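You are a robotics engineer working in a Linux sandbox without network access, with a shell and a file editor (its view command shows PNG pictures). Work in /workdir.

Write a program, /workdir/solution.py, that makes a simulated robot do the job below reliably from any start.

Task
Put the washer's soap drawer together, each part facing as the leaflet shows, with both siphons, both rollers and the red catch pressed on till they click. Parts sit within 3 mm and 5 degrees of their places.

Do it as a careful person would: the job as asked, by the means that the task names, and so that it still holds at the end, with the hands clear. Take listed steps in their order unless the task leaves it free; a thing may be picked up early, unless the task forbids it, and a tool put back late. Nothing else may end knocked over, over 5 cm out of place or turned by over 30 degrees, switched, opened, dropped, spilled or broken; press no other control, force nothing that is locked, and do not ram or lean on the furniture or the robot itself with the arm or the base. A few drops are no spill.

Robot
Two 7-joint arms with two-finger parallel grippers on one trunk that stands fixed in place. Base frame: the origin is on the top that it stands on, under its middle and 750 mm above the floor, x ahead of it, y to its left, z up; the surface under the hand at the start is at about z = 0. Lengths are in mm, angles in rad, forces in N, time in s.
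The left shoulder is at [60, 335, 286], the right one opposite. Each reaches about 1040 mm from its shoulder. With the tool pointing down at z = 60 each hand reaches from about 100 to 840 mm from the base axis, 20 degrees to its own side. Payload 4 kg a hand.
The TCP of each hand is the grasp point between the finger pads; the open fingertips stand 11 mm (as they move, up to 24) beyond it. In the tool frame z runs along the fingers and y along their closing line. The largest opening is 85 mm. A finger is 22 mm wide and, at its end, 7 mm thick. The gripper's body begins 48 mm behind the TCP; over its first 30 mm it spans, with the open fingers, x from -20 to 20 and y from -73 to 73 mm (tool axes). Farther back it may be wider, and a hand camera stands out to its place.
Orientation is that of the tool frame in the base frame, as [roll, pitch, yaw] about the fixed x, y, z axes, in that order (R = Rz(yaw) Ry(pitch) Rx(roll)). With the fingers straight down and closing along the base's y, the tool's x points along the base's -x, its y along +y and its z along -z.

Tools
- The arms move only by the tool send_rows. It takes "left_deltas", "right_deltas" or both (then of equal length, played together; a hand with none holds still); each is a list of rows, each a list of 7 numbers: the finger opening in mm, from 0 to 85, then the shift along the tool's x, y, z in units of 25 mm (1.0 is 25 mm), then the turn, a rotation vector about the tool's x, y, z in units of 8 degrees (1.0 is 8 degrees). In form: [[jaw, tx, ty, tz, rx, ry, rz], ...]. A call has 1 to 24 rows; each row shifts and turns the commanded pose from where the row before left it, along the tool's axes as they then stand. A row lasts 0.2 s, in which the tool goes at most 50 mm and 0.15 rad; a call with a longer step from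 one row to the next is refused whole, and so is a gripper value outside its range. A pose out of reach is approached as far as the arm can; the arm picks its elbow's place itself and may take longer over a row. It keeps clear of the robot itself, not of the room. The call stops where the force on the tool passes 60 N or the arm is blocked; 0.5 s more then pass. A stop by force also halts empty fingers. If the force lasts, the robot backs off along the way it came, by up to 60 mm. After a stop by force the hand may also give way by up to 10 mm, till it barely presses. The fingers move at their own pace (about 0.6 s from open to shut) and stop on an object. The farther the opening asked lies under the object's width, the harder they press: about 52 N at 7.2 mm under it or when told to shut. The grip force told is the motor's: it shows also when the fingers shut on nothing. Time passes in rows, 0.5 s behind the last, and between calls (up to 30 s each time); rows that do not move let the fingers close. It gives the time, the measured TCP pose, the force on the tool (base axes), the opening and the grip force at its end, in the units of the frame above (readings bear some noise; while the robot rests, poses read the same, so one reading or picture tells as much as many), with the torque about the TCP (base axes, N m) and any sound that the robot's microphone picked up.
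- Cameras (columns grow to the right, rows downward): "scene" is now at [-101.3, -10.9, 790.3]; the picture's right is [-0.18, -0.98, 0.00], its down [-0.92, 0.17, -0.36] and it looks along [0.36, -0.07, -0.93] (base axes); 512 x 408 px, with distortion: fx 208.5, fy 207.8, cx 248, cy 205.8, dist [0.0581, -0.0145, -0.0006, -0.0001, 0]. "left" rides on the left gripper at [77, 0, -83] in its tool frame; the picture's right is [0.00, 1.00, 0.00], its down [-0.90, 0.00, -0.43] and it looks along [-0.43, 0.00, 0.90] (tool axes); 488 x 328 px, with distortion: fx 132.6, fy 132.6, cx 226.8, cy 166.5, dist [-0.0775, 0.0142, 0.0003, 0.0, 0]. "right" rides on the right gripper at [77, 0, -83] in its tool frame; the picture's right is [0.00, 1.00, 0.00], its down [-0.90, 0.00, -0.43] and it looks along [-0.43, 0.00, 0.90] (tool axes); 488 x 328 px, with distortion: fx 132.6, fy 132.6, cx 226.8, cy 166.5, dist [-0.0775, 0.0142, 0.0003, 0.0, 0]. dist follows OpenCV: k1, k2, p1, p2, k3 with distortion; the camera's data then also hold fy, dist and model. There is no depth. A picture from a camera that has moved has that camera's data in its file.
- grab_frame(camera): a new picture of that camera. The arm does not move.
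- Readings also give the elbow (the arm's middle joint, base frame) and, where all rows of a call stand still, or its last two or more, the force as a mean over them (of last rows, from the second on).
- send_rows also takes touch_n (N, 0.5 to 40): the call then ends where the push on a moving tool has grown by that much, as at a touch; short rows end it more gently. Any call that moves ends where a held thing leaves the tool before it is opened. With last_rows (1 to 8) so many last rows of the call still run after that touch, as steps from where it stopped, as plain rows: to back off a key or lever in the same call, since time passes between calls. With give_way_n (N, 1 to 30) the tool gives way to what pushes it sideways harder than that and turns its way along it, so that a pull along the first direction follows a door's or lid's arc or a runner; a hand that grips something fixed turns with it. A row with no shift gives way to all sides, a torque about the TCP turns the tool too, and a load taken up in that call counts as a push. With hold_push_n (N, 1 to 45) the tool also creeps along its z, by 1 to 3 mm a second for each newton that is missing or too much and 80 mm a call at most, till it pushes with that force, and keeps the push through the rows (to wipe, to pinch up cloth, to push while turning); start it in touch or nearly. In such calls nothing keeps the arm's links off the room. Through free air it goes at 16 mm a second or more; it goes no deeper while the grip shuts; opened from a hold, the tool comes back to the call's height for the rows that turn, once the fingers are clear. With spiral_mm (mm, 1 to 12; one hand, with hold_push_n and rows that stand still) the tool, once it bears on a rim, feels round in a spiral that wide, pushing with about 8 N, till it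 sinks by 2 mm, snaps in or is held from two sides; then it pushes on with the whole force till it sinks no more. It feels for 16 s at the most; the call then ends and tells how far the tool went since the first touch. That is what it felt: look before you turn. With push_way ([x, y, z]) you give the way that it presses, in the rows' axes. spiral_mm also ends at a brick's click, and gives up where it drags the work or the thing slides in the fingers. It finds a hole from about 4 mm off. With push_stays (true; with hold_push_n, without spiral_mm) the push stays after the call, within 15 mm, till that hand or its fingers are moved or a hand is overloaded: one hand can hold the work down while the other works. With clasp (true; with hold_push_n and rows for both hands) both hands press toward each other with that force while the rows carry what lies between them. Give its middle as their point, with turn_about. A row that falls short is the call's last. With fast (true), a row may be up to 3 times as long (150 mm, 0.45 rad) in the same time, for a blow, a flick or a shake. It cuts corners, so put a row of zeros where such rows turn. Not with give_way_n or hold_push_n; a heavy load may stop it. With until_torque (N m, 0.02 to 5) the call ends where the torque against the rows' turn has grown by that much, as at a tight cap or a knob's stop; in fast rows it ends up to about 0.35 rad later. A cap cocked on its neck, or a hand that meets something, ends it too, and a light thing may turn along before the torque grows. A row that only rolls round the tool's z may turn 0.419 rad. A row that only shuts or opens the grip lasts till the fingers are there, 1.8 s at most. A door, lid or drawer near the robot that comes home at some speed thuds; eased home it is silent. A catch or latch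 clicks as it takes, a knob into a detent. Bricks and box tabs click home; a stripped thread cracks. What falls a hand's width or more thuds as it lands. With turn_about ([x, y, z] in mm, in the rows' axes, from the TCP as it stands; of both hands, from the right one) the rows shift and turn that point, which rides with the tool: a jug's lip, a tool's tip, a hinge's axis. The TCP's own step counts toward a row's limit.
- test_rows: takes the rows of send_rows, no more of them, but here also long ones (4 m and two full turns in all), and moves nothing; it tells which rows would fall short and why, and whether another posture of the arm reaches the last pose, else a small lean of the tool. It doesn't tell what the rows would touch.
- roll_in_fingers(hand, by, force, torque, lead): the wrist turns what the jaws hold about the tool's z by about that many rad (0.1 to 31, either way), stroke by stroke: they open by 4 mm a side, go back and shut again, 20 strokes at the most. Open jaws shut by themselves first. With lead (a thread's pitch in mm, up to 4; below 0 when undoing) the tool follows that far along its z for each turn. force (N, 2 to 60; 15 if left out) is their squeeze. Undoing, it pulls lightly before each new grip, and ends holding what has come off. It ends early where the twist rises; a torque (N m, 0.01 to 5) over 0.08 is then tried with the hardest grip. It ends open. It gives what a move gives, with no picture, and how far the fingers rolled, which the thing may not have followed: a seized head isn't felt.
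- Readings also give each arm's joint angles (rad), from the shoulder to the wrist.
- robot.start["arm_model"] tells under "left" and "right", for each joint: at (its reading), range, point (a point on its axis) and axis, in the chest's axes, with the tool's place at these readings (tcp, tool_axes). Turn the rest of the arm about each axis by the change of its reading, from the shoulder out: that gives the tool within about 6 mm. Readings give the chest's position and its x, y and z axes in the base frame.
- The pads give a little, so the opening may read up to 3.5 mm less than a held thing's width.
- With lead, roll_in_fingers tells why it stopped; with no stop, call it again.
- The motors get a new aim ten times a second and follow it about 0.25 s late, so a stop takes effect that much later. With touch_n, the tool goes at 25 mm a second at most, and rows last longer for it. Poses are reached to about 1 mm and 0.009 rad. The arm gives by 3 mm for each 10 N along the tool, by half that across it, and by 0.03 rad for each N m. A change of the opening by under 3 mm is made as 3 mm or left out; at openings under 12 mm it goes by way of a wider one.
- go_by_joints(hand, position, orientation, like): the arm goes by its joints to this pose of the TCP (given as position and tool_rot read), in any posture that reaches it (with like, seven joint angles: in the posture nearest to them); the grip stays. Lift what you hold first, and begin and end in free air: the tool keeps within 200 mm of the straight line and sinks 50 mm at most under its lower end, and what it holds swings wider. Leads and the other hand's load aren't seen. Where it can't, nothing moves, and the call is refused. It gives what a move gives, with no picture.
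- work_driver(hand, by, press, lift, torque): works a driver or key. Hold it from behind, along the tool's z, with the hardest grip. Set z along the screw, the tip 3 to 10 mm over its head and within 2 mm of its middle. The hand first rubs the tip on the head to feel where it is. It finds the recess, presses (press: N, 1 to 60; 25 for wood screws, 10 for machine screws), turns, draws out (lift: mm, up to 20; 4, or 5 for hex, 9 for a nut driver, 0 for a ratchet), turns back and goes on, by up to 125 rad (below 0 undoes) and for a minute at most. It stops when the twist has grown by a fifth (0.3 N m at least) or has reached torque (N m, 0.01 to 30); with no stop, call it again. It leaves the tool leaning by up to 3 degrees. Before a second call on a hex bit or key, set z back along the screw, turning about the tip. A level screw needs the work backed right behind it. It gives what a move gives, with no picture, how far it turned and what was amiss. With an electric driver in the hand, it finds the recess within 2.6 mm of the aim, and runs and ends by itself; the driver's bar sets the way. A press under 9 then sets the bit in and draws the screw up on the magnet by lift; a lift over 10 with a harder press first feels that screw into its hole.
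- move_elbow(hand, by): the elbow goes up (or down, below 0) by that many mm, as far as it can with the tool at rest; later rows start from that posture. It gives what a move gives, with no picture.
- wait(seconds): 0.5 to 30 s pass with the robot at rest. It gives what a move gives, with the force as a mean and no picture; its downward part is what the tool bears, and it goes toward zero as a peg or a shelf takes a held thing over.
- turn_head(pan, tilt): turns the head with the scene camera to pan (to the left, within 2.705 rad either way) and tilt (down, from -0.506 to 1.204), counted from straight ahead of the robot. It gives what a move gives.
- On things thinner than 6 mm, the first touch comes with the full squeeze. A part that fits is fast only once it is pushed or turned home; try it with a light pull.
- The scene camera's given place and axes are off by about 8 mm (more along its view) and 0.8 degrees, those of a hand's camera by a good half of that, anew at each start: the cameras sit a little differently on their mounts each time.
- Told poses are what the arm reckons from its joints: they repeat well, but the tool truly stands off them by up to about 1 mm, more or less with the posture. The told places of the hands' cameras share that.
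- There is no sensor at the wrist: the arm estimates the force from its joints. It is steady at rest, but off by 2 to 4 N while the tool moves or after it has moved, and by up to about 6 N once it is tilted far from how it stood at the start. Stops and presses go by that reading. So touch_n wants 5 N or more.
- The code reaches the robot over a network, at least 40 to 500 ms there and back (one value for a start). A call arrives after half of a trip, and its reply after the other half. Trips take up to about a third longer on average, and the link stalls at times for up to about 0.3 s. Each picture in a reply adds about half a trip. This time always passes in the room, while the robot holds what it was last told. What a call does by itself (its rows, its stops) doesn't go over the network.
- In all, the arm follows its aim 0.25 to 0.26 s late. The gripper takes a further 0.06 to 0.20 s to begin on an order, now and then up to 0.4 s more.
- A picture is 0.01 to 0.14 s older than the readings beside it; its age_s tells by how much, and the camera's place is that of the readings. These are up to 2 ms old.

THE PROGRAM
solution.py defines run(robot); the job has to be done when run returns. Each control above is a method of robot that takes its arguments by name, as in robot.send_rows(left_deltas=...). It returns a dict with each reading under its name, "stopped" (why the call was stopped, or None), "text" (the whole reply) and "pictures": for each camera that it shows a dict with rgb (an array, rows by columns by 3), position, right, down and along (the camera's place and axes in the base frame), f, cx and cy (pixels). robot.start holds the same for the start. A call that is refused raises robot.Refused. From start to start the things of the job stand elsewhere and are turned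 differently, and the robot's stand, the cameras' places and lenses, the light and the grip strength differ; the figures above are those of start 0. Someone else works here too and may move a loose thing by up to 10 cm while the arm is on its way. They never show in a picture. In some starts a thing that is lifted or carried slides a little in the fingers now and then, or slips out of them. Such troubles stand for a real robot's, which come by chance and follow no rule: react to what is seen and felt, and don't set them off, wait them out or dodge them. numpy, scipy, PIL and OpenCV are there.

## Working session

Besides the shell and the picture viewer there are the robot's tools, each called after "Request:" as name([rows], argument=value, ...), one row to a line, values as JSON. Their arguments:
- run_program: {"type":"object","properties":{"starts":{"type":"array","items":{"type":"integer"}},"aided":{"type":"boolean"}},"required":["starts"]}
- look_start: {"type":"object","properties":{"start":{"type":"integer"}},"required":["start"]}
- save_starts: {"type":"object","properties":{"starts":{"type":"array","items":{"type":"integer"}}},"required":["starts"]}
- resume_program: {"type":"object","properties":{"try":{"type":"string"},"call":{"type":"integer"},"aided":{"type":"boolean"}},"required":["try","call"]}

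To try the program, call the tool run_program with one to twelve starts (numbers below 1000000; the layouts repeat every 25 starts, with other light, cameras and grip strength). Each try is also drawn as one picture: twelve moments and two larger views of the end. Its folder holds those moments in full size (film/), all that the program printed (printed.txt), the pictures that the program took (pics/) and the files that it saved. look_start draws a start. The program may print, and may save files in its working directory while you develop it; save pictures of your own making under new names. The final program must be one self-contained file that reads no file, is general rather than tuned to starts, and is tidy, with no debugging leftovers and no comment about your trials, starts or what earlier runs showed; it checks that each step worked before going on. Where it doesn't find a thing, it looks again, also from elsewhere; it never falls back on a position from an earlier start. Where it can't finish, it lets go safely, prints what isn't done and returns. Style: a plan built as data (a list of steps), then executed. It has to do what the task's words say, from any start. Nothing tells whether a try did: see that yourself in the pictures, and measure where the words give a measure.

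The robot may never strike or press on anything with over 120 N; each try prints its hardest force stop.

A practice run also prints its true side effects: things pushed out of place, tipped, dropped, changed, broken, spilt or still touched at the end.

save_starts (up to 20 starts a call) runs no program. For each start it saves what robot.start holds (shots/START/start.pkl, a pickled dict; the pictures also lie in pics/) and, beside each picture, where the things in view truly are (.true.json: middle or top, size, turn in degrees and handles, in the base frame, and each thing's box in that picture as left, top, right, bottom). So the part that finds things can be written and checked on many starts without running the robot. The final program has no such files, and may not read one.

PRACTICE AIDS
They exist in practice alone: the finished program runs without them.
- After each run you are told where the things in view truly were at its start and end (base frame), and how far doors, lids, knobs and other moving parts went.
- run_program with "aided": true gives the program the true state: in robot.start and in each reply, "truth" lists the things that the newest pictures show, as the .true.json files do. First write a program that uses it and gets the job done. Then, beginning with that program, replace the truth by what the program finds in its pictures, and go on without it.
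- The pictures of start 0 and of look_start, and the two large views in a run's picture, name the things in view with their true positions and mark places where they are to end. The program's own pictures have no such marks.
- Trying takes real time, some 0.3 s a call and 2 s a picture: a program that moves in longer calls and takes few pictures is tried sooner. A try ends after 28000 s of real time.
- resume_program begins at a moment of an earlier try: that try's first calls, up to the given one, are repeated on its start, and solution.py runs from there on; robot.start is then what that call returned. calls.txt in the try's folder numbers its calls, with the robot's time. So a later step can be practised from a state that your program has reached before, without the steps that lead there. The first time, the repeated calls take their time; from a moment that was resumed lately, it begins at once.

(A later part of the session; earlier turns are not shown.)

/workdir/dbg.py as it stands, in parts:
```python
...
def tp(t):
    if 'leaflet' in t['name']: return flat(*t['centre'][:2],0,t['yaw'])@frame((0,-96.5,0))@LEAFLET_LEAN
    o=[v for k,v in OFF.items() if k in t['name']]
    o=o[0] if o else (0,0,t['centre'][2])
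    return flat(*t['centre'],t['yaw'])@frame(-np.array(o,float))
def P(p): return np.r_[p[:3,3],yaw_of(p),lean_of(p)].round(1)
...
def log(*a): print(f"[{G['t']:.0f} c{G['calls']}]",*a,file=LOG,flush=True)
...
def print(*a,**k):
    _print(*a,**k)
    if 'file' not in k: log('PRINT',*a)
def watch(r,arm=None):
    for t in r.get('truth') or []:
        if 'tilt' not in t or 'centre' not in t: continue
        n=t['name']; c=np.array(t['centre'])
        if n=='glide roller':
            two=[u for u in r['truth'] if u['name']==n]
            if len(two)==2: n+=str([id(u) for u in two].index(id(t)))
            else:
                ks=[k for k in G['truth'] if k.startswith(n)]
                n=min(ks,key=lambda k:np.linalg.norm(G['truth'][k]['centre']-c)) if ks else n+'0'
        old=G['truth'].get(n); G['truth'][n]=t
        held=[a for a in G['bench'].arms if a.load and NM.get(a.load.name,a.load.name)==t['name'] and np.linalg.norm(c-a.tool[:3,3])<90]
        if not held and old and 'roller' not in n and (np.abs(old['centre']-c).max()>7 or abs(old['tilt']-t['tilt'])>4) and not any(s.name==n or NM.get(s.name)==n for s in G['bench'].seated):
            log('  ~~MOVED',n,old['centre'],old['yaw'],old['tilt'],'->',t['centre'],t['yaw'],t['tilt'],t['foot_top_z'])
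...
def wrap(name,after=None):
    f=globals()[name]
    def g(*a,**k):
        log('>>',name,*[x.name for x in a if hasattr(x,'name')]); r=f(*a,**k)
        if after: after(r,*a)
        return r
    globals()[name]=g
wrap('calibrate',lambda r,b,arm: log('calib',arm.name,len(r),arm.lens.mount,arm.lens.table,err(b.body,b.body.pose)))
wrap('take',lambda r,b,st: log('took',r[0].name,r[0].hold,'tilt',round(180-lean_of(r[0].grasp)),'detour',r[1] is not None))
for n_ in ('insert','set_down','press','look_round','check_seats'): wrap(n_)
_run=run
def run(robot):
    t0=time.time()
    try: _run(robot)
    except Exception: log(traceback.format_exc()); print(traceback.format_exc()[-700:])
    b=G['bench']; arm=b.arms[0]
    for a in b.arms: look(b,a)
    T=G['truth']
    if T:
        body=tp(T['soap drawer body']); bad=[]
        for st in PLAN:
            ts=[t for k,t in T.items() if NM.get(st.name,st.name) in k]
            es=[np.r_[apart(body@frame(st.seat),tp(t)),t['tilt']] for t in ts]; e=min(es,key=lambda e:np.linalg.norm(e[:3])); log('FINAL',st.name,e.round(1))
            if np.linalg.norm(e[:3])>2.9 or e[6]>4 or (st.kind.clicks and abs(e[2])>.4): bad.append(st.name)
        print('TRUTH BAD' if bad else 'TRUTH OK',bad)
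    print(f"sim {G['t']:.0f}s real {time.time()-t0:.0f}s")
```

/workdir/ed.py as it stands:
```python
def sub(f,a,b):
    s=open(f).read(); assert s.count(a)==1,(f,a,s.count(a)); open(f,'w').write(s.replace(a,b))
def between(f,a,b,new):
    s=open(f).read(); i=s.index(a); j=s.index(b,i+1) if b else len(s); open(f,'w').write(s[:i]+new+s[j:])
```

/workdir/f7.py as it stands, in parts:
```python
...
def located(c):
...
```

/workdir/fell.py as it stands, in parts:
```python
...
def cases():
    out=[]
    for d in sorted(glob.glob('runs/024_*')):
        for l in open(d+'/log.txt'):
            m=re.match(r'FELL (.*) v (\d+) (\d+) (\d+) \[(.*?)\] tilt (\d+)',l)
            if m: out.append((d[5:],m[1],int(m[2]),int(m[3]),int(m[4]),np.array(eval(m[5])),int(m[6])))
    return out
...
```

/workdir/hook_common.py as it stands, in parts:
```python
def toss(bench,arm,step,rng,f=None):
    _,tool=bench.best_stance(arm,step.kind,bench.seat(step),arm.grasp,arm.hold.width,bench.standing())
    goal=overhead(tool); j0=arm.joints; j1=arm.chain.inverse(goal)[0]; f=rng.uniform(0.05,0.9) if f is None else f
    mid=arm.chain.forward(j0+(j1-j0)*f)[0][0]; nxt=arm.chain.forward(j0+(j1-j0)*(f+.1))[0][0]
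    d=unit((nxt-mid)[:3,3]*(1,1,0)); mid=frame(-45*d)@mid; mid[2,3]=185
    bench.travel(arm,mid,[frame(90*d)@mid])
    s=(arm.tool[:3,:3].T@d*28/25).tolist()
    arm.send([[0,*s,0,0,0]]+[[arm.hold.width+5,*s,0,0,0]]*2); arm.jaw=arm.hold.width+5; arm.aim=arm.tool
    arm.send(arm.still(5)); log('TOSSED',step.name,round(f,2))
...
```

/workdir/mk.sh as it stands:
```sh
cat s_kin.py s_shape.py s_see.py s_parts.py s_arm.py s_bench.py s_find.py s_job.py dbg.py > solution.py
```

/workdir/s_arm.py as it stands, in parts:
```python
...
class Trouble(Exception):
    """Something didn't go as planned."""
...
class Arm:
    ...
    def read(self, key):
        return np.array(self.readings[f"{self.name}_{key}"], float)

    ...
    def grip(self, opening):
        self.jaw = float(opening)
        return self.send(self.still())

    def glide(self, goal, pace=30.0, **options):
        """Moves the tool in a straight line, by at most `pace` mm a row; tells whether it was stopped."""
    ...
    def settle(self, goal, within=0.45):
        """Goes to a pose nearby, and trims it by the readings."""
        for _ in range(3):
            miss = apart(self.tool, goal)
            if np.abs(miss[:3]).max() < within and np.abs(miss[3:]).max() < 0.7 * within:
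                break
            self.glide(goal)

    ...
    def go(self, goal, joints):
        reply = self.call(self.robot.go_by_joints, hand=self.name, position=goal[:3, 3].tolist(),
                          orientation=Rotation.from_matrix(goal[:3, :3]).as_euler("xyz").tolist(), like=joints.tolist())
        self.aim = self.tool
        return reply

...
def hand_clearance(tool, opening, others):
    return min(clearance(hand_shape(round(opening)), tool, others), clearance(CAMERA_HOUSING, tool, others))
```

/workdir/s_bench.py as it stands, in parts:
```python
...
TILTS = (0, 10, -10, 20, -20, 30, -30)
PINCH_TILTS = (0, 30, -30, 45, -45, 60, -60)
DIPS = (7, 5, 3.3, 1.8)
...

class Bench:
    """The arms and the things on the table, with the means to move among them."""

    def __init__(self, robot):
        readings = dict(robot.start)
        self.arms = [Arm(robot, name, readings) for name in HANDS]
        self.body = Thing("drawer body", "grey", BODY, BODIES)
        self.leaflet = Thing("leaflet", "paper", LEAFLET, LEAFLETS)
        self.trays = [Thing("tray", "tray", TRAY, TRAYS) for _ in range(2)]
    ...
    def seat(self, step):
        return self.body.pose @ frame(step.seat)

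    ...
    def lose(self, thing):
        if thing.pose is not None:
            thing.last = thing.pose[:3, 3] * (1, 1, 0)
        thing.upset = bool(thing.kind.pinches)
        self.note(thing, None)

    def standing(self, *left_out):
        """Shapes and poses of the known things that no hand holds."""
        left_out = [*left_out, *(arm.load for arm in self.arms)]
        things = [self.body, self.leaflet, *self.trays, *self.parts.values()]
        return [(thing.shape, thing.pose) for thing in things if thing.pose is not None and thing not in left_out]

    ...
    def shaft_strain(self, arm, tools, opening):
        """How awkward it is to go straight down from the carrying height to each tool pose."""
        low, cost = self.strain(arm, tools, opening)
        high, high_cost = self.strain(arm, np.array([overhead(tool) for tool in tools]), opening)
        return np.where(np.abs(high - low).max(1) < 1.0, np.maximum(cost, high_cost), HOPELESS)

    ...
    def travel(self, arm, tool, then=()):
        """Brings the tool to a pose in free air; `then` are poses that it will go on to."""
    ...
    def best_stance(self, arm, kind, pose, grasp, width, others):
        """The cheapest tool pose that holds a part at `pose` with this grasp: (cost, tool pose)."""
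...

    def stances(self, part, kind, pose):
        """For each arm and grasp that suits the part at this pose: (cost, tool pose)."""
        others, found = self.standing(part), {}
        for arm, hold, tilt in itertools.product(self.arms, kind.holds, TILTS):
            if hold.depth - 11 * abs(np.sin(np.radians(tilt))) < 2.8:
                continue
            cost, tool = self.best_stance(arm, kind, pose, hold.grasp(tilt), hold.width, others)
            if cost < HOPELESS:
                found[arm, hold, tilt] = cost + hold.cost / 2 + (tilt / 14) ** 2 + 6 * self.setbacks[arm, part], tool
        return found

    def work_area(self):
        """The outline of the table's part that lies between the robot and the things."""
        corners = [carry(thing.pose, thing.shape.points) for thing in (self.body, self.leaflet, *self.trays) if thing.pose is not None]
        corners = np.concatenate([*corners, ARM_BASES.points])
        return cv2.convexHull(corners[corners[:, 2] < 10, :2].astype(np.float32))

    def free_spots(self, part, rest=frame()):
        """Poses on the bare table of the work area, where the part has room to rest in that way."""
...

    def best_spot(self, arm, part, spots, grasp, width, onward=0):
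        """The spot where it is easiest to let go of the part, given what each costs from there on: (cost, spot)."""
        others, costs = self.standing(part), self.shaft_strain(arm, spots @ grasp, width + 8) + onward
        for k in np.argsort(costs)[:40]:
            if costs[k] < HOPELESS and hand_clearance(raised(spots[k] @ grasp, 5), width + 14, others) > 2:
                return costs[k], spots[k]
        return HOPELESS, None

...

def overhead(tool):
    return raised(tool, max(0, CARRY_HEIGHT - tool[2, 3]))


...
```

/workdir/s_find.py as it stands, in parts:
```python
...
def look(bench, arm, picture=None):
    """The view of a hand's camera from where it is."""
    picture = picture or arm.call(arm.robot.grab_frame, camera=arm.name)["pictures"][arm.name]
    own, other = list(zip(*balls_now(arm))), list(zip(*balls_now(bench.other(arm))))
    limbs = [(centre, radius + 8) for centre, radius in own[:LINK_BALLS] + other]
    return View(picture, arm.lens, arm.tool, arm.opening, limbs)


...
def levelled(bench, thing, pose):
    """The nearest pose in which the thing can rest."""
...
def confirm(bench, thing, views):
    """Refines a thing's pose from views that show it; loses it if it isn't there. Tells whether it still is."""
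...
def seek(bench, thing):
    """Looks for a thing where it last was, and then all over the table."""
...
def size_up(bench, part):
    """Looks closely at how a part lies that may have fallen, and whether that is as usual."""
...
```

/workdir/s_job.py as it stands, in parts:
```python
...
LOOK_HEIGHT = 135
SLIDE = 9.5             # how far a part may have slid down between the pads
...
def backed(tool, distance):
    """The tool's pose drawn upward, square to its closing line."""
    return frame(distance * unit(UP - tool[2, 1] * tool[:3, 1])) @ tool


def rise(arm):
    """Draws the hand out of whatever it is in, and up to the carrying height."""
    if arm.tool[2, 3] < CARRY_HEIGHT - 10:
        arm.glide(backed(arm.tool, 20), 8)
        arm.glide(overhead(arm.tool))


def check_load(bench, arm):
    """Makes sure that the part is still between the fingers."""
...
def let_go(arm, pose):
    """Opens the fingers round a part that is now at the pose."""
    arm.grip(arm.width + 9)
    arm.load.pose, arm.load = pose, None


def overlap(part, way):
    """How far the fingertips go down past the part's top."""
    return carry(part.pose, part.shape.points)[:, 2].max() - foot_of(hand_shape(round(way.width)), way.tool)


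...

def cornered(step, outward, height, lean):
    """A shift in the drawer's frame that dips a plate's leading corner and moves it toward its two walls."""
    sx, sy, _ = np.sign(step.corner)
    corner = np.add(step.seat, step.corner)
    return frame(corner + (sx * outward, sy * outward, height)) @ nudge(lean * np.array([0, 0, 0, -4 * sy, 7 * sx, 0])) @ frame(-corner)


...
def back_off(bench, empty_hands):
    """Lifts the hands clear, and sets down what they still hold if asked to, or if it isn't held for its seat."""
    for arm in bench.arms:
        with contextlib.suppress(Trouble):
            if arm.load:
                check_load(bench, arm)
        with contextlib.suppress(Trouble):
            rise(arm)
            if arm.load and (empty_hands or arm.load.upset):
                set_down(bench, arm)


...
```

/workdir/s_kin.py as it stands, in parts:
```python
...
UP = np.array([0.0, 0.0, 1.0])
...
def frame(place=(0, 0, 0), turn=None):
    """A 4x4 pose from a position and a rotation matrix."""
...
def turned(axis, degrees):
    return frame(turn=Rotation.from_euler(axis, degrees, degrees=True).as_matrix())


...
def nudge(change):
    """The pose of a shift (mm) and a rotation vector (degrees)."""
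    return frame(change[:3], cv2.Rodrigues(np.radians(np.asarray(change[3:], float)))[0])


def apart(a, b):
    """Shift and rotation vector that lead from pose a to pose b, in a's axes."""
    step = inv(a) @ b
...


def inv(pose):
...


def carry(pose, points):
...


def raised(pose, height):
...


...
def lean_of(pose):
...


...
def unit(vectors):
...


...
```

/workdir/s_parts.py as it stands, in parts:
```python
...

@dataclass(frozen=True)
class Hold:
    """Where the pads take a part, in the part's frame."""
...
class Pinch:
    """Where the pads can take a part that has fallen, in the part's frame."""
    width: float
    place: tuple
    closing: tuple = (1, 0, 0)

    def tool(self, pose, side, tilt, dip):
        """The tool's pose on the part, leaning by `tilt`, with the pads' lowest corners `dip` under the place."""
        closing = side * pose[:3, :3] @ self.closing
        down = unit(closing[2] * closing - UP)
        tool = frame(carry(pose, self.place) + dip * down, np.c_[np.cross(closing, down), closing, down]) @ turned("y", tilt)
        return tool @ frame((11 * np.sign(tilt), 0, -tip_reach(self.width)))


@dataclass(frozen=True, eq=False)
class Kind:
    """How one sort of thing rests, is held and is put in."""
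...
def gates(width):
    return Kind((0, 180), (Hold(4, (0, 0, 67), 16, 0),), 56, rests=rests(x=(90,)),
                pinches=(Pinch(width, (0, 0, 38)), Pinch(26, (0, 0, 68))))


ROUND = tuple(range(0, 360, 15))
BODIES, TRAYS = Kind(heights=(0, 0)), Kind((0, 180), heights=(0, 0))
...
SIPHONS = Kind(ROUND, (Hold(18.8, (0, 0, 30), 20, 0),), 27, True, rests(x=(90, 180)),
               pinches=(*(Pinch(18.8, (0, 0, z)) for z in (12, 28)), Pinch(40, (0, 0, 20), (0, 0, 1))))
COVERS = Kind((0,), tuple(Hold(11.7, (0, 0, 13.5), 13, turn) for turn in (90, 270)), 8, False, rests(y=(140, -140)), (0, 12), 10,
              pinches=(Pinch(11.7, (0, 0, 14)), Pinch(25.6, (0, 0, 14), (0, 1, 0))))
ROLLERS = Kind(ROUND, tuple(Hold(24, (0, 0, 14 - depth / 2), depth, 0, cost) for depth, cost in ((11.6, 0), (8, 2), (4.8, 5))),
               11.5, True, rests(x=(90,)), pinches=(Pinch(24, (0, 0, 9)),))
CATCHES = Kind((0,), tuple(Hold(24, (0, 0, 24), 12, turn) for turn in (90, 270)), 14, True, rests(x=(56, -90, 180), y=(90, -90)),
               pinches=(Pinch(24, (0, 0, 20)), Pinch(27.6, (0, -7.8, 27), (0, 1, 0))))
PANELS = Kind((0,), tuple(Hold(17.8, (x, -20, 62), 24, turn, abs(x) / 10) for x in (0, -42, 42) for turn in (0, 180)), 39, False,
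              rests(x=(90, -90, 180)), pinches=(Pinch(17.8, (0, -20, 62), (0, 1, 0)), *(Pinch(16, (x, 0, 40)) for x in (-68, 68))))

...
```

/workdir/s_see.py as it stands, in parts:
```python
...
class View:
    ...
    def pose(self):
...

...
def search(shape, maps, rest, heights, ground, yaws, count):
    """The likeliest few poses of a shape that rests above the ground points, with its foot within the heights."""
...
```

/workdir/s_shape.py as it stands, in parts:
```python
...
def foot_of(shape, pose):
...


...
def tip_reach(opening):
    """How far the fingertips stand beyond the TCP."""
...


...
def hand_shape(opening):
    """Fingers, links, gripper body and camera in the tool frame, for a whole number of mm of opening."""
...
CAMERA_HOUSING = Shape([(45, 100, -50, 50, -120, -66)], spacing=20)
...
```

```bash
cd /workdir && python - <<'EOF'
from ed import *
between('s_parts.py','    def tool(self, pose, side','@dataclass(frozen=True, eq=False)\nclass Kind','''    def tool(self, pose, side, tilt, shift, dip):
        """The tool's pose on the part, with the pads' ends `dip` under the place; it leans and shifts in their plane."""
        closing = side * pose[:3, :3] @ self.closing
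        down = unit(closing[2] * closing - UP)
        upright = frame(carry(pose, self.place) + dip * down, np.c_[np.cross(closing, down), closing, down])
        return upright @ turned("y", tilt) @ frame((shift, 0, -tip_reach(self.width)))


''')
sub('s_parts.py','pinches=(Pinch(width, (0, 0, 38)), Pinch(26, (0, 0, 68))))','pinches=(*(Pinch(width, (0, 0, z)) for z in (25, 45)), Pinch(26, (0, 0, 68)), Pinch(75, (0, 0, 37.5), Z)))')
sub('s_parts.py','Pinch(40, (0, 0, 20), (0, 0, 1))','Pinch(40, (0, 0, 20), Z)')
sub('s_parts.py','Pinch(25.6, (0, 0, 14), (0, 1, 0))','Pinch(25.6, (0, 0, 14), Y)')
sub('s_parts.py','pinches=(Pinch(24, (0, 0, 9)),))','pinches=(Pinch(24, (0, 0, 9)), Pinch(14, (0, 0, 7), Z)))')
sub('s_parts.py','Pinch(27.6, (0, -7.8, 27), (0, 1, 0))))','Pinch(27.6, (0, -7.8, 27), Y), Pinch(12, (0, 0, 10), Y), Pinch(30, (0, 0, 15), Z)))')
sub('s_parts.py','Pinch(17.8, (0, -20, 62), (0, 1, 0))','Pinch(17.8, (0, -20, 62), Y)')
sub('s_parts.py','closing: tuple = (1, 0, 0)','closing: tuple = X')
sub('s_parts.py','''@dataclass(frozen=True)
class Hold:''','''X, Y, Z = (1, 0, 0), (0, 1, 0), (0, 0, 1)


@dataclass(frozen=True)
class Hold:''')
between('s_bench.py','PINCH_TILTS =','class Bench','''PINCH_STYLES = ((0, 0), (0, 7), (0, -7), *((side * tilt, side * 11) for tilt in (30, 45, 60) for side in (1, -1)))
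DIPS = (7, 5, 3.3, 1.8)
DETOUR, HOPELESS = 9, 99

# The width is what the pads hold, the opening what they come with; `inner` is the tool's pose in the part's frame.
Grasp = collections.namedtuple("Grasp", "cost arm width opening tool inner")


''')
between('s_bench.py','    def stances(','    def work_area(','''    def stances(self, part, pose):
        """The usual grasps that suit a standing part at this pose, by arm, hold and tilt."""
        others, found = self.standing(part), {}
        for arm, hold, tilt in itertools.product(self.arms, part.kind.holds, TILTS):
            if hold.depth - 11 * abs(np.sin(np.radians(tilt))) < 2.8:
                continue
            cost, tool = self.best_stance(arm, part.kind, pose, hold.grasp(tilt), hold.width, others)
            if cost < HOPELESS:
                cost += hold.cost / 2 + (tilt / 14) ** 2 + 6 * self.setbacks[arm, part]
                found[arm, hold, tilt] = Grasp(cost, arm, hold.width, hold.width + 9, tool, hold.grasp(tilt))
        return found

''')
between('s_bench.py','    def best_spot(','def overhead(','''    def change_over(self, part, rest, first, second):
        """The cheapest way to leave a part on a free spot with one of the first grasps, for one of the second.

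        Gives a list of that one way, or of none: its cost, the first grasp, and the tool's pose as it lets go.
        """
        if not first or not second:
            return []
        spots, others, legs = self.free_spots(part, rest), self.standing(part), []
        for grasps in (first, second):
            grasps = sorted(grasps, key=lambda grasp: grasp.cost)[:8]
            costs = np.array([grasp.cost + self.shaft_strain(grasp.arm, spots @ grasp.inner, grasp.opening) for grasp in grasps])
            legs.append((costs.min(0), [grasps[k] for k in costs.argmin(0)]))
        totals = legs[0][0] + legs[1][0]
        for k in np.argsort(totals)[:200]:
            pair = [grasps[k] for _, grasps in legs]
            if totals[k] < HOPELESS and all(hand_clearance(raised(spots[k] @ grasp.inner, 5), grasp.width + 14, others) > 2 for grasp in pair):
                return [(totals[k], pair[0], spots[k] @ pair[0].inner)]
        return []

    def best_carry(self, step):
        """How to take a standing part: (cost, grasp, the tool's pose where the grasp has to be changed), or None."""
        part = self.parts[step]
        taking, putting = self.stances(part, part.pose), self.stances(part, self.seat(step))
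        ways = [(taking[key].cost + putting[key].cost - DETOUR, taking[key], None) for key in taking if key in putting]
        if all(cost > 0 for cost, *_ in ways):
            ways += self.change_over(part, frame(), taking.values(), putting.values())
        return min(ways, key=lambda way: way[0], default=None)

    def best_turn(self, step):
        """Like best_carry, for a part that lies anyhow: it goes to a free spot, as near to upright as the hand turns it."""
        part, rests = self.parts[step], step.kind.rests
        taking, ways = [{} for _ in rests], []
        options = list(pinch_grasps(part, part.pose, self.standing(part)))
        for arm in self.arms if options else ():
            strains = self.shaft_strain(arm, np.array([grasp.tool for _, grasp, _ in options]), 40)
            for (style, grasp, ends), strain in zip(options, strains + 6 * self.setbacks[arm, part]):
                for k, cost in ends.items():
                    total = strain + grasp.cost + cost
                    if total < min(HOPELESS, taking[k].get((arm, style), (HOPELESS,))[0]):
                        taking[k][arm, style] = grasp._replace(cost=total, arm=arm)
        for rest, grasps in zip(rests, taking):
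            if grasps and lean_of(rest) > 1:
                onward = [grasp._replace(cost=grasp.cost + cost + lean_of(rests[k]) / 3 + 20, arm=arm)
                          for _, grasp, ends in pinch_grasps(part, raised(rest, -foot_of(part.shape, rest)), [])
                          for k, cost in ends.items() if lean_of(rests[k]) < lean_of(rest) - 1 for arm in self.arms]
                ways += self.change_over(part, rest, grasps.values(), onward)
            elif grasps:
                ways += self.change_over(part, rest, grasps.values(), self.stances(part, self.seat(step)).values())
        return min(ways, key=lambda way: way[0], default=None)


def pinch_grasps(part, pose, others):
    """Grasps with a level closing line that keep clear of the others, for a part that lies at the pose.

    Yields each one's style, the grasp without an arm, and the cost of each rest (by index) that it can leave the part in.
    """
    shape, kind = part.shape, part.kind
    for pinch, turn, side, (tilt, shift) in itertools.product(kind.pinches, kind.alike, (1, -1), PINCH_STYLES):
        start = pose @ turned("z", turn)
        if abs(start[2, :3] @ pinch.closing) > (0.14 if kind.alike is ROUND and pinch.closing is X else 0.3):
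            continue
        tools = [pinch.tool(start, side, tilt, shift, dip) for dip in DIPS]
        ends = {k: raised(rest, 5 - foot_of(shape, rest)) @ inv(start) for k, rest in enumerate(kind.rests)}
        ends = {k: end for k, end in ends.items() if abs((end @ tools[0])[2, 1]) < 0.05 and lean_of(end @ tools[0]) > 117}
        tool = next((tool for tool in tools if ends and hand_clearance(raised(tool, 1.5), pinch.width, others) > 1.5), None)
        if tool is None:
            continue
        for margin in (9, 5):
            if hand_clearance(raised(tool, 1.5), pinch.width + margin, [*others, (shape, pose)]) > 1.2:
                cost = (tilt / 30) ** 2 + (9 - margin) + (abs(shift) if tilt == 0 else 0) / 2
                yield ((pinch, side, tilt, shift), Grasp(cost, None, pinch.width, pinch.width + margin, tool, inv(start) @ tool),
                       {k: ((180 - lean_of(end @ tool)) / 30) ** 2 for k, end in ends.items()
                        if hand_clearance(end @ tool, pinch.width, []) > 2})
                break


''')
between('s_job.py','def overlap(','def cornered(','''def overlap(part, grasp):
    """How far the fingertips go down past the part's top."""
    return carry(part.pose, part.shape.points)[:, 2].max() - foot_of(hand_shape(round(grasp.width)), grasp.tool)


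def hover(bench, part, grasp, tool):
    """Brings the opened fingers down to just above the part."""
    if grasp.arm.glide(backed(tool, overlap(part, grasp) + 6), touch_n=10):
        bench.lose(part)
        raise Trouble("something is in the way above it")


def sight(bench, part, grasp):
    """Comes down on a standing part by way of views from both sides and from close by; gives the tool's pose on it."""
    arm, tool, planned = grasp.arm, grasp.tool, part.pose
    above = raised(tool, max(LOOK_HEIGHT - tool[2, 3], overlap(part, grasp) + 25))
    asides = []
    for side in (1, -1):
        options = np.array([frame(side * shift * unit(tool[:3, 1] * (1, 1, 0))) @ above for shift in (75, 40, 15)])
        asides.append(options[(bench.strain(arm, options)[1] + (0, 4, 12)).argmin()])
    bench.travel(arm, asides[0], [asides[1], tool])
    views = [look(bench, arm)]
    arm.jaw = grasp.opening + 5
    arm.glide(asides[1], 40)
    views.append(look(bench, arm))
    if not confirm(bench, part, views):
        raise Trouble("it isn't where it was seen")
    if np.abs(apart(planned, part.pose)[:5]).max() > 9:
        raise Trouble("it lies otherwise than it seemed")
    arm.jaw = grasp.opening
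    arm.glide(above, 40)
    hover(bench, part, grasp, part.pose @ inv(planned) @ tool)
    if not confirm(bench, part, [*views, look(bench, arm)]):
        raise Trouble("it isn't where it was seen")
    return part.pose @ inv(planned) @ tool


def take(bench, part, grasp):
    """Picks a part up."""
    arm, tool, inner = grasp.arm, grasp.tool, inv(part.pose) @ grasp.tool
    if part.upset:
        bench.travel(arm, overhead(tool), [tool])
        arm.grip(grasp.opening)
        hover(bench, part, grasp, tool)
    else:
        tool = sight(bench, part, grasp)
    if arm.glide(tool, 10, touch_n=8) and np.linalg.norm(apart(arm.tool, tool)[:3]) > 2.5:
        bench.lose(part)
        raise Trouble("the fingers don't get round it")
    arm.settle(tool, 0.7)
    arm.grip(0)
    arm.load, arm.width, arm.grasp = part, grasp.width, inner @ nudge(apart(tool, arm.tool) * (1, 0, 1, 0, 1, 0))
    check_load(bench, arm)
    rise(arm)
    check_load(bench, arm)


def set_down(bench, arm, tool):
    """Lowers the held part onto the table, with the tool at that pose, and lets go."""
    bench.travel(arm, overhead(tool), [tool])
    check_load(bench, arm)
    arm.glide(raised(tool, SLIDE + 6), touch_n=10)
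    arm.glide(raised(tool, -4), 5, touch_n=6)
    let_go(arm, tool @ inv(arm.grasp))
    rise(arm)


def put_aside(bench, arm):
    """Sets the held part down on whichever free spot is easiest."""
    part, grasp = arm.load, Grasp(0, arm, arm.width, arm.width + 9, None, arm.grasp)
    rest = levelled(bench, part, arm.tool @ inv(arm.grasp)) if part.upset else frame()
    for _, _, tool in bench.change_over(part, rest, [grasp], [grasp]):
        set_down(bench, arm, tool)


def fetch(bench, step):
    """Gets a part into a hand that can bring it to its seat, by way of the table if need be; gives that arm."""
    part = bench.parts[step]
    for _ in range(5):
        seek(bench, part)
        if part.upset:
            size_up(bench, part)
        if part.pose is None:
            continue
        way = None if part.upset else bench.best_carry(step)
        if way is None:
            part.upset = True
            way = bench.best_turn(step)
        if way is None:
            raise Trouble("no hand can take it as it lies")
        _, grasp, stopover = way
        take(bench, part, grasp)
        if stopover is None:
            return grasp.arm
        set_down(bench, grasp.arm, stopover)
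    raise Trouble("no grasp suits its seat")


''')
sub('s_job.py','''                set_down(bench, arm)
''','''                put_aside(bench, arm)
''')
sub('s_job.py','arm.grip(arm.width + 9)','arm.grip(min(85, arm.width + 9))')
sub('s_parts.py','ROUND = tuple(range(0, 360, 15))','ROUND = tuple(range(0, 360, 15))')
EOF
cat > f6.py <<'EOF'
from f7 import *
part=int(sys.argv[1]); pat=sys.argv[2] if len(sys.argv)>2 else ''
SKIP=[('5',n) for n in('wide gate','right roller','release catch','front panel')]
for k,c in enumerate([c for c in cases() if re.search(pat,c[0][9:]+' '+c[1]) and (c[0][9:],c[1]) not in SKIP and 5<c[6] and not('roller' in c[1] and c[6]==180)]):
    if part<2 and k%2!=part: continue
    line=f"{c[0][9:]:>2} {c[1][:14]:14} t{c[6]:3d} z{c[5][2]:3.0f}"
    bench,step,thing,views,t=located(c)
    if thing.pose is None: print(line,'not found',flush=True); continue
    t0=time.time()
    for it in range(3):
        w=bench.best_turn(step)
        if w is None: line+=' | NO WAY'; break
        cost,g,e=w; thing.pose=e@inv(inv(thing.pose)@g.tool)
        line+=f" | {cost:.0f} {g.arm.name[0]} w{g.width}+{g.opening-g.width:.0f} t{180-lean_of(g.tool):.0f}>{180-lean_of(e):.0f} cam{foot_of(CAMERA_HOUSING,e):.0f} lean {lean_of(thing.pose):.0f} @{thing.pose[0,3]:.0f},{thing.pose[1,3]:.0f}"
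        if lean_of(thing.pose)<1:
            w=bench.best_carry(step); line+=' NO CARRY' if w is None else f" carry {w[0]+9:.0f}{' detour' if w[2] is not None else ''}"; break
    print(line,f"{time.time()-t0:.0f}s",flush=True)
EOF
time (OMP_NUM_THREADS=1 python f6.py 0 > f1a.txt 2>&1 & OMP_NUM_THREADS=1 python f6.py 1 > f1b.txt 2>&1; wait); cat f1a.txt f1b.txt | sort -k2,3 -s
```

```text
 6 bleach siphon  t 90 z 10 | 24 r w40+9 t0>0 cam90 lean 90 @355,48 | 5 r w18.8+9 t45>45 cam13 lean 0 @380,-250 carry 0 11s
 1 bleach siphon  t 90 z 10 | 25 r w40+9 t30>0 cam91 lean 90 @355,48 | 5 r w18.8+9 t45>45 cam13 lean 0 @415,30 carry 0 14s
12 bleach siphon  t 90 z 10 | 25 l w18.8+9 t0>0 cam92 lean 90 @355,48 | 5 r w18.8+9 t45>45 cam13 lean 0 @345,30 carry 0 11s
 0 front panel    t 90 z 78 | 6 r w16+9 t45>45 cam128 lean 0 @345,55 carry 2 3s
12 front panel    t 90 z 60 not found
 8 front panel    t 49 z 38 not found
11 front panel    t 90 z 60 | NO WAY 0s
 6 front panel    t 98 z 24 | 29 l w16+9 t30>38 cam40 lean 90 @68,117 | 7 r w16+9 t45>45 cam25 lean 0 @240,-295 carry 3 3s
11 left roller    t 90 z 12 | 31 l w14+9 t0>0 cam95 lean 90 @456,27 | 6 r w24+9 t60>30 cam31 lean 0 @205,135 carry 2 11s
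 5 left roller    t 90 z 12 not found
 1 narrow gate    t 90 z  2 | 28 l w75+9 t0>0 cam81 lean 90 @412,46 | 4 r w50+9 t45>45 cam8 lean 0 @380,65 carry 0 5s
12 narrow gate    t 94 z  5 | 5 r w50+9 t45>45 cam8 lean 0 @380,65 carry 0 3s
 3 narrow gate    t 84 z 18 | 4 l w50+9 t46>38 cam133 lean 0 @415,65 carry 0 4s
 0 narrow gate    t 90 z  2 | 5 r w26+9 t30>60 cam17 lean 0 @450,30 carry 0 3s
11 narrow gate    t 90 z  2 | 29 l w75+9 t30>30 cam25 lean 90 @342,65 | 5 l w50+9 t45>45 cam8 lean 0 @415,30 carry 0 6s
 5 narrow gate    t 90 z  4 | 28 r w50+9 t0>0 cam87 lean 90 @399,-2 | 4 r w50+9 t45>45 cam28 lean 0 @415,-5 carry 0 5s
 8 narrow gate    t 98 z  8 | 10 l w26+9 t45>54 cam32 lean 0 @275,30 carry 0 2s
 1 release catch  t 56 z  7 | NO WAY 0s
11 release catch  t 90 z 12 | 6 r w27.6+9 t45>45 cam12 lean 0 @457,69 carry 0 4s
 6 release catch  t 56 z  7 | 5 r w24+9 t0>56 cam103 lean 0 @178,100 carry 0 3s
12 release catch  t 90 z 12 | 26 l w12+9 t0>0 cam95 lean 90 @346,48 | 5 r w27.6+9 t45>45 cam12 lean 0 @352,69 carry 0 4s
 3 release catch  t 90 z 12 | 24 l w12+9 t0>0 cam99 lean 90 @381,48 | 5 r w27.6+9 t45>45 cam12 lean 0 @352,69 carry 0 5s
 8 release catch  t 90 z 12 | 24 r w27.6+9 t0>0 cam94 lean 90 @346,48 | 5 r w27.6+9 t45>45 cam12 lean 0 @352,34 carry 2 4s
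 8 right roller   t 90 z 12 not found
 1 right roller   t141 z 13 | 13 l w24+9 t0>0 cam91 lean 0 @380,65 carry 3 7s
11 right roller   t 21 z 15 | 1 r w24+9 t6>20 cam104 lean 0 @415,65 carry 2 9s
 1 softener cover t 12 z 21 | 0 l w25.6+9 t12>0 cam96 lean 0 @345,65 carry 0 2s
11 softener cover t140 z 12 | NO WAY 0s
12 softener cover t140 z 12 | NO WAY 0s
12 softener sipho t 90 z 10 | 26 r w40+9 t0>0 cam90 lean 90 @355,48 | 5 r w18.8+9 t45>45 cam13 lean 0 @345,30 carry 1 12s
 5 softener sipho t180 z 24 | NO WAY 7s
11 softener sipho t 90 z  9 | 24 r w18.8+9 t0>0 cam92 lean 90 @470,65 | 5 r w18.8+9 t45>45 cam115 lean 0 @450,65 carry 1 16s
 6 softener sipho t 90 z 14 | NO WAY 2s
 0 wide gate      t 90 z  2 | 5 r w64+9 t30>60 cam96 lean 0 @240,100 carry 0 4s
 8 wide gate      t 90 z  2 | 11 r w26+5 t30>60 cam17 lean 0 @170,65 carry 0 2s
 1 wide gate      t 99 z 10 | NO WAY 1s
12 wide gate      t 90 z  2 | 25 l w75+9 t0>0 cam81 lean 90 @364,33 | 4 r w64+9 t45>45 cam26 lean 0 @240,135 carry 0 4s
 3 wide gate      t 90 z 62 | 5 r w64+9 t45>46 cam3 lean 0 @380,65 carry 0 4s
 6 wide gate      t 90 z  6 | NO WAY 1s
real	3m33.125s
user	6m27.361s
sys	0m3.484s
```

```bash
cd /workdir && python - <<'EOF'
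from ed import *
sub('dbg.py',"wrap('take',lambda r,b,st: log('took',r[0].name,r[0].hold,'tilt',round(180-lean_of(r[0].grasp)),'detour',r[1] is not None))",
"""_take=take
def take(bench,part,g):
    log('>> take',part.name,g.arm.name,'TURN' if part.upset else '',f"w{g.width}+{g.opening-g.width:.0f} cost {g.cost:.1f} tilt {180-lean_of(g.tool):.0f} from",P(part.pose)); _take(bench,part,g)
wrap('size_up',lambda r,b,p: log('sized',p.name,'upset' if p.upset else 'usual',None if p.pose is None else P(p.pose)))""")
sub('dbg.py',"def watch(r,arm=None):\n","""REL={}
def watch(r,arm=None):
    ts=r.get('truth') or []; body=[t for t in ts if t['name']=='soap drawer body']
    for t in ts:
        if body and 'tilt' in t and 'centre' in t and 'roller' not in t['name']: REL[t['name']]=(inv(tp(body[0]))@tp(t),t['tilt'])
""")
sub('dbg.py',"es=[np.r_[apart(body@frame(st.seat),tp(t)),t['tilt']] for t in ts];","es=[np.r_[apart(frame(st.seat),REL[t['name']][0] if 'siphon' in st.name else inv(body)@tp(t)),t['tilt']] for t in ts];")
sub('dbg.py',"if np.linalg.norm(e[:3])>2.9 or e[6]>4 or (st.kind.clicks and abs(e[2])>.4): bad.append(st.name)",
"""yaw=abs((e[5]+90)%180-90) if len(st.kind.alike)==2 else abs(e[5])*(len(st.kind.alike)==1)
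            if np.linalg.norm(e[:3])>2.9 or e[6]>4 or yaw>4 or (st.kind.clicks and abs(e[2])>.4): bad.append(st.name+(' flipped' if e[6]>176 and np.linalg.norm(e[:3])<.9 else ''))""")
sub('dbg.py',"for n_ in ('insert','set_down','press','look_round','check_seats'): wrap(n_)","for n_ in ('insert','set_down','press','look_round','check_seats','put_aside'): wrap(n_)")
sub('hook_common.py','arm.grasp,arm.hold.width,','arm.grasp,arm.width,')
s=open('hook_common.py').read().replace('arm.hold.width','arm.width'); open('hook_common.py','w').write(s)
open('hook_toss.py','w').write('''
_insert=insert; TOSSED=set()
def insert(bench,step,arm):
    if step.name not in TOSSED and any(w in step.name for w in WHICH):
        TOSSED.add(step.name); rng=np.random.default_rng(int(abs(bench.body.pose[0,3])*1000)+len(TOSSED))
        toss(bench,arm,step,rng,rng.uniform(0.05,0.7)); arm.grip(0); raise Trouble('TOSSED')
    return _insert(bench,step,arm)
''')
EOF
cat > mkt.sh <<'EOF'
(cat s_kin.py s_shape.py s_see.py s_parts.py s_arm.py s_bench.py s_find.py s_job.py dbg.py hook_common.py hook_toss.py; echo "WHICH='$*'.split()") > solution.py
EOF
sh mkt.sh siphon gate roller catch && python -c "import ast;ast.parse(open('solution.py').read())" && python -m pyflakes solution.py 2>/dev/null | head
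```

```text
(no output)
```

Request:
run_program(starts=[0,11], aided=true)

```text
start 0: the program ran to its end; ended at 9199 s after 1950 calls; force stops 0; side effects: none; picture: runs/025_start0/film.png
truly, at the start (base frame, mm): soap drawer body middle [260.0, -134.0, 30.0], turned -107.0 degrees; softener cover middle [344.0, 235.0, 22.0], turned 180.0 degrees; bleach cover middle [193.0, 165.0, 19.0], turned -103.0 degrees; wide gate middle [420.0, 186.0, 42.0], turned -100.0 degrees; narrow gate middle [436.0, 276.0, 42.0], turned -100.0 degrees; drawer front panel middle [316.0, -466.0, 41.0], turned -11.0 degrees; softener siphon middle [235.0, 221.0, 24.0], turned -100.0 degrees; bleach siphon middle [251.0, 309.0, 24.0], turned -100.0 degrees; glide roller middle [284.0, -388.0, 11.0], turned -5.0 degrees; glide roller middle [329.0, -376.0, 11.0], turned -101.0 degrees; release catch middle [405.0, -391.0, 19.0], turned -101.0 degrees; soap drawer leaflet middle [585.0, -100.0, 133.0], turned -90.0 degrees; soap drawer trim tray middle [323.0, -431.0, 6.0], turned -101.0 degrees; soap drawer insert tray middle [332.0, 249.0, 10.0], turned -100.0 degrees
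truly, at the end (base frame, mm): soap drawer body middle [260.0, -140.0, 30.0], turned -107.0 degrees; softener cover middle [305.0, -160.0, 62.0], turned -107.0 degrees; bleach cover middle [202.0, -129.0, 62.0], turned -107.0 degrees; wide gate middle [301.0, -96.0, 42.0], turned -107.0 degrees; narrow gate middle [435.0, 276.0, 42.0], turned -100.0 degrees; drawer front panel middle [129.0, -99.0, 38.0], turned -107.0 degrees; glide roller middle [357.0, -241.0, 53.0], turned -10.0 degrees; glide roller middle [397.0, -111.0, 53.0], turned 177.0 degrees; release catch middle [365.0, -173.0, 61.0], turned -107.0 degrees; soap drawer leaflet middle [585.0, -100.0, 133.0], turned -90.0 degrees; soap drawer insert tray middle [331.0, 249.0, 10.0], turned -100.0 degrees; soap drawer trim tray middle [323.0, -431.0, 6.0], turned -101.0 degrees; batter jug middle [360.0, 927.0, 65.0], turned -90.0 degrees
truly, parts that move: spray bottle trigger turns from 0 (shut) to 20 (open) degrees: -0 at the start, -0 to -0 on the way, -0 at the end
softener siphon: TOSSED
bleach siphon: TOSSED
wide gate: TOSSED
narrow gate: no grasp suits its seat
narrow gate: no grasp suits its seat
narrow gate: it isn't in the fingers
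narrow gate: no grasp suits its seat
narrow gate: no grasp suits its seat
narrow gate: the narrow gate is nowhere to be seen
left roller: TOSSED
right roller: TOSSED
release catch: TOSSED
narrow gate: no grasp suits its seat
narrow gate: no grasp suits its seat
narrow gate: no grasp suits its seat
narrow gate: no grasp suits its seat
narrow gate: no grasp suits its seat
narrow gate: no grasp suits its seat
narrow gate: no grasp suits its seat
narrow gate: no grasp suits its seat
not done: narrow gate
TRUTH BAD ['narrow gate', 'right roller flipped']
sim 9197s real 11403s

start 11: the program ran to its end; ended at 3740 s after 1029 calls; force stops 0; side effects: none; picture: runs/025_start11/film.png
truly, at the start (base frame, mm): soap drawer body middle [321.0, -112.0, 30.0], turned -86.0 degrees; softener cover middle [409.0, 287.0, 22.0], turned -59.0 degrees; bleach cover middle [393.0, 164.0, 22.0], turned 124.0 degrees; wide gate middle [485.0, 184.0, 42.0], turned -89.0 degrees; narrow gate middle [484.0, 276.0, 42.0], turned -89.0 degrees; drawer front panel middle [359.0, -421.0, 41.0], turned -10.0 degrees; softener siphon middle [297.0, 182.0, 24.0], turned -89.0 degrees; bleach siphon middle [296.0, 272.0, 24.0], turned -89.0 degrees; glide roller middle [327.0, -368.0, 11.0], turned -103.0 degrees; glide roller middle [370.0, -331.0, 11.0], turned -100.0 degrees; release catch middle [445.0, -344.0, 19.0], turned -100.0 degrees; soap drawer leaflet middle [633.0, -89.0, 133.0], turned -91.0 degrees; soap drawer insert tray middle [387.0, 229.0, 10.0], turned -89.0 degrees; soap drawer trim tray middle [365.0, -386.0, 6.0], turned -100.0 degrees
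truly, at the end (base frame, mm): soap drawer body middle [319.0, -118.0, 30.0], turned -85.0 degrees; softener cover middle [371.0, -120.0, 62.0], turned -85.0 degrees; bleach cover middle [262.0, -129.0, 62.0], turned -85.0 degrees; wide gate middle [341.0, -61.0, 42.0], turned -85.0 degrees; narrow gate middle [300.0, -181.0, 42.0], turned -85.0 degrees; drawer front panel middle [183.0, -129.0, 38.0], turned -85.0 degrees; glide roller middle [448.0, -175.0, 53.0], turned -94.0 degrees; glide roller middle [436.0, -40.0, 53.0], turned 77.0 degrees; release catch middle [430.0, -108.0, 61.0], turned -85.0 degrees; soap drawer leaflet middle [633.0, -89.0, 133.0], turned -91.0 degrees; soap drawer trim tray middle [365.0, -386.0, 6.0], turned -100.0 degrees; soap drawer insert tray middle [386.0, 229.0, 10.0], turned -89.0 degrees
truly, parts that move: spray bottle trigger turns from 0 (shut) to 20 (open) degrees: -0 at the start, -0 to -0 on the way, -0 at the end
softener siphon: TOSSED
bleach siphon: TOSSED
wide gate: TOSSED
narrow gate: TOSSED
narrow gate: no grasp suits its seat
narrow gate: the narrow gate is nowhere to be seen
left roller: TOSSED
right roller: TOSSED
release catch: TOSSED
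done
TRUTH OK []
sim 3739s real 4972s
```

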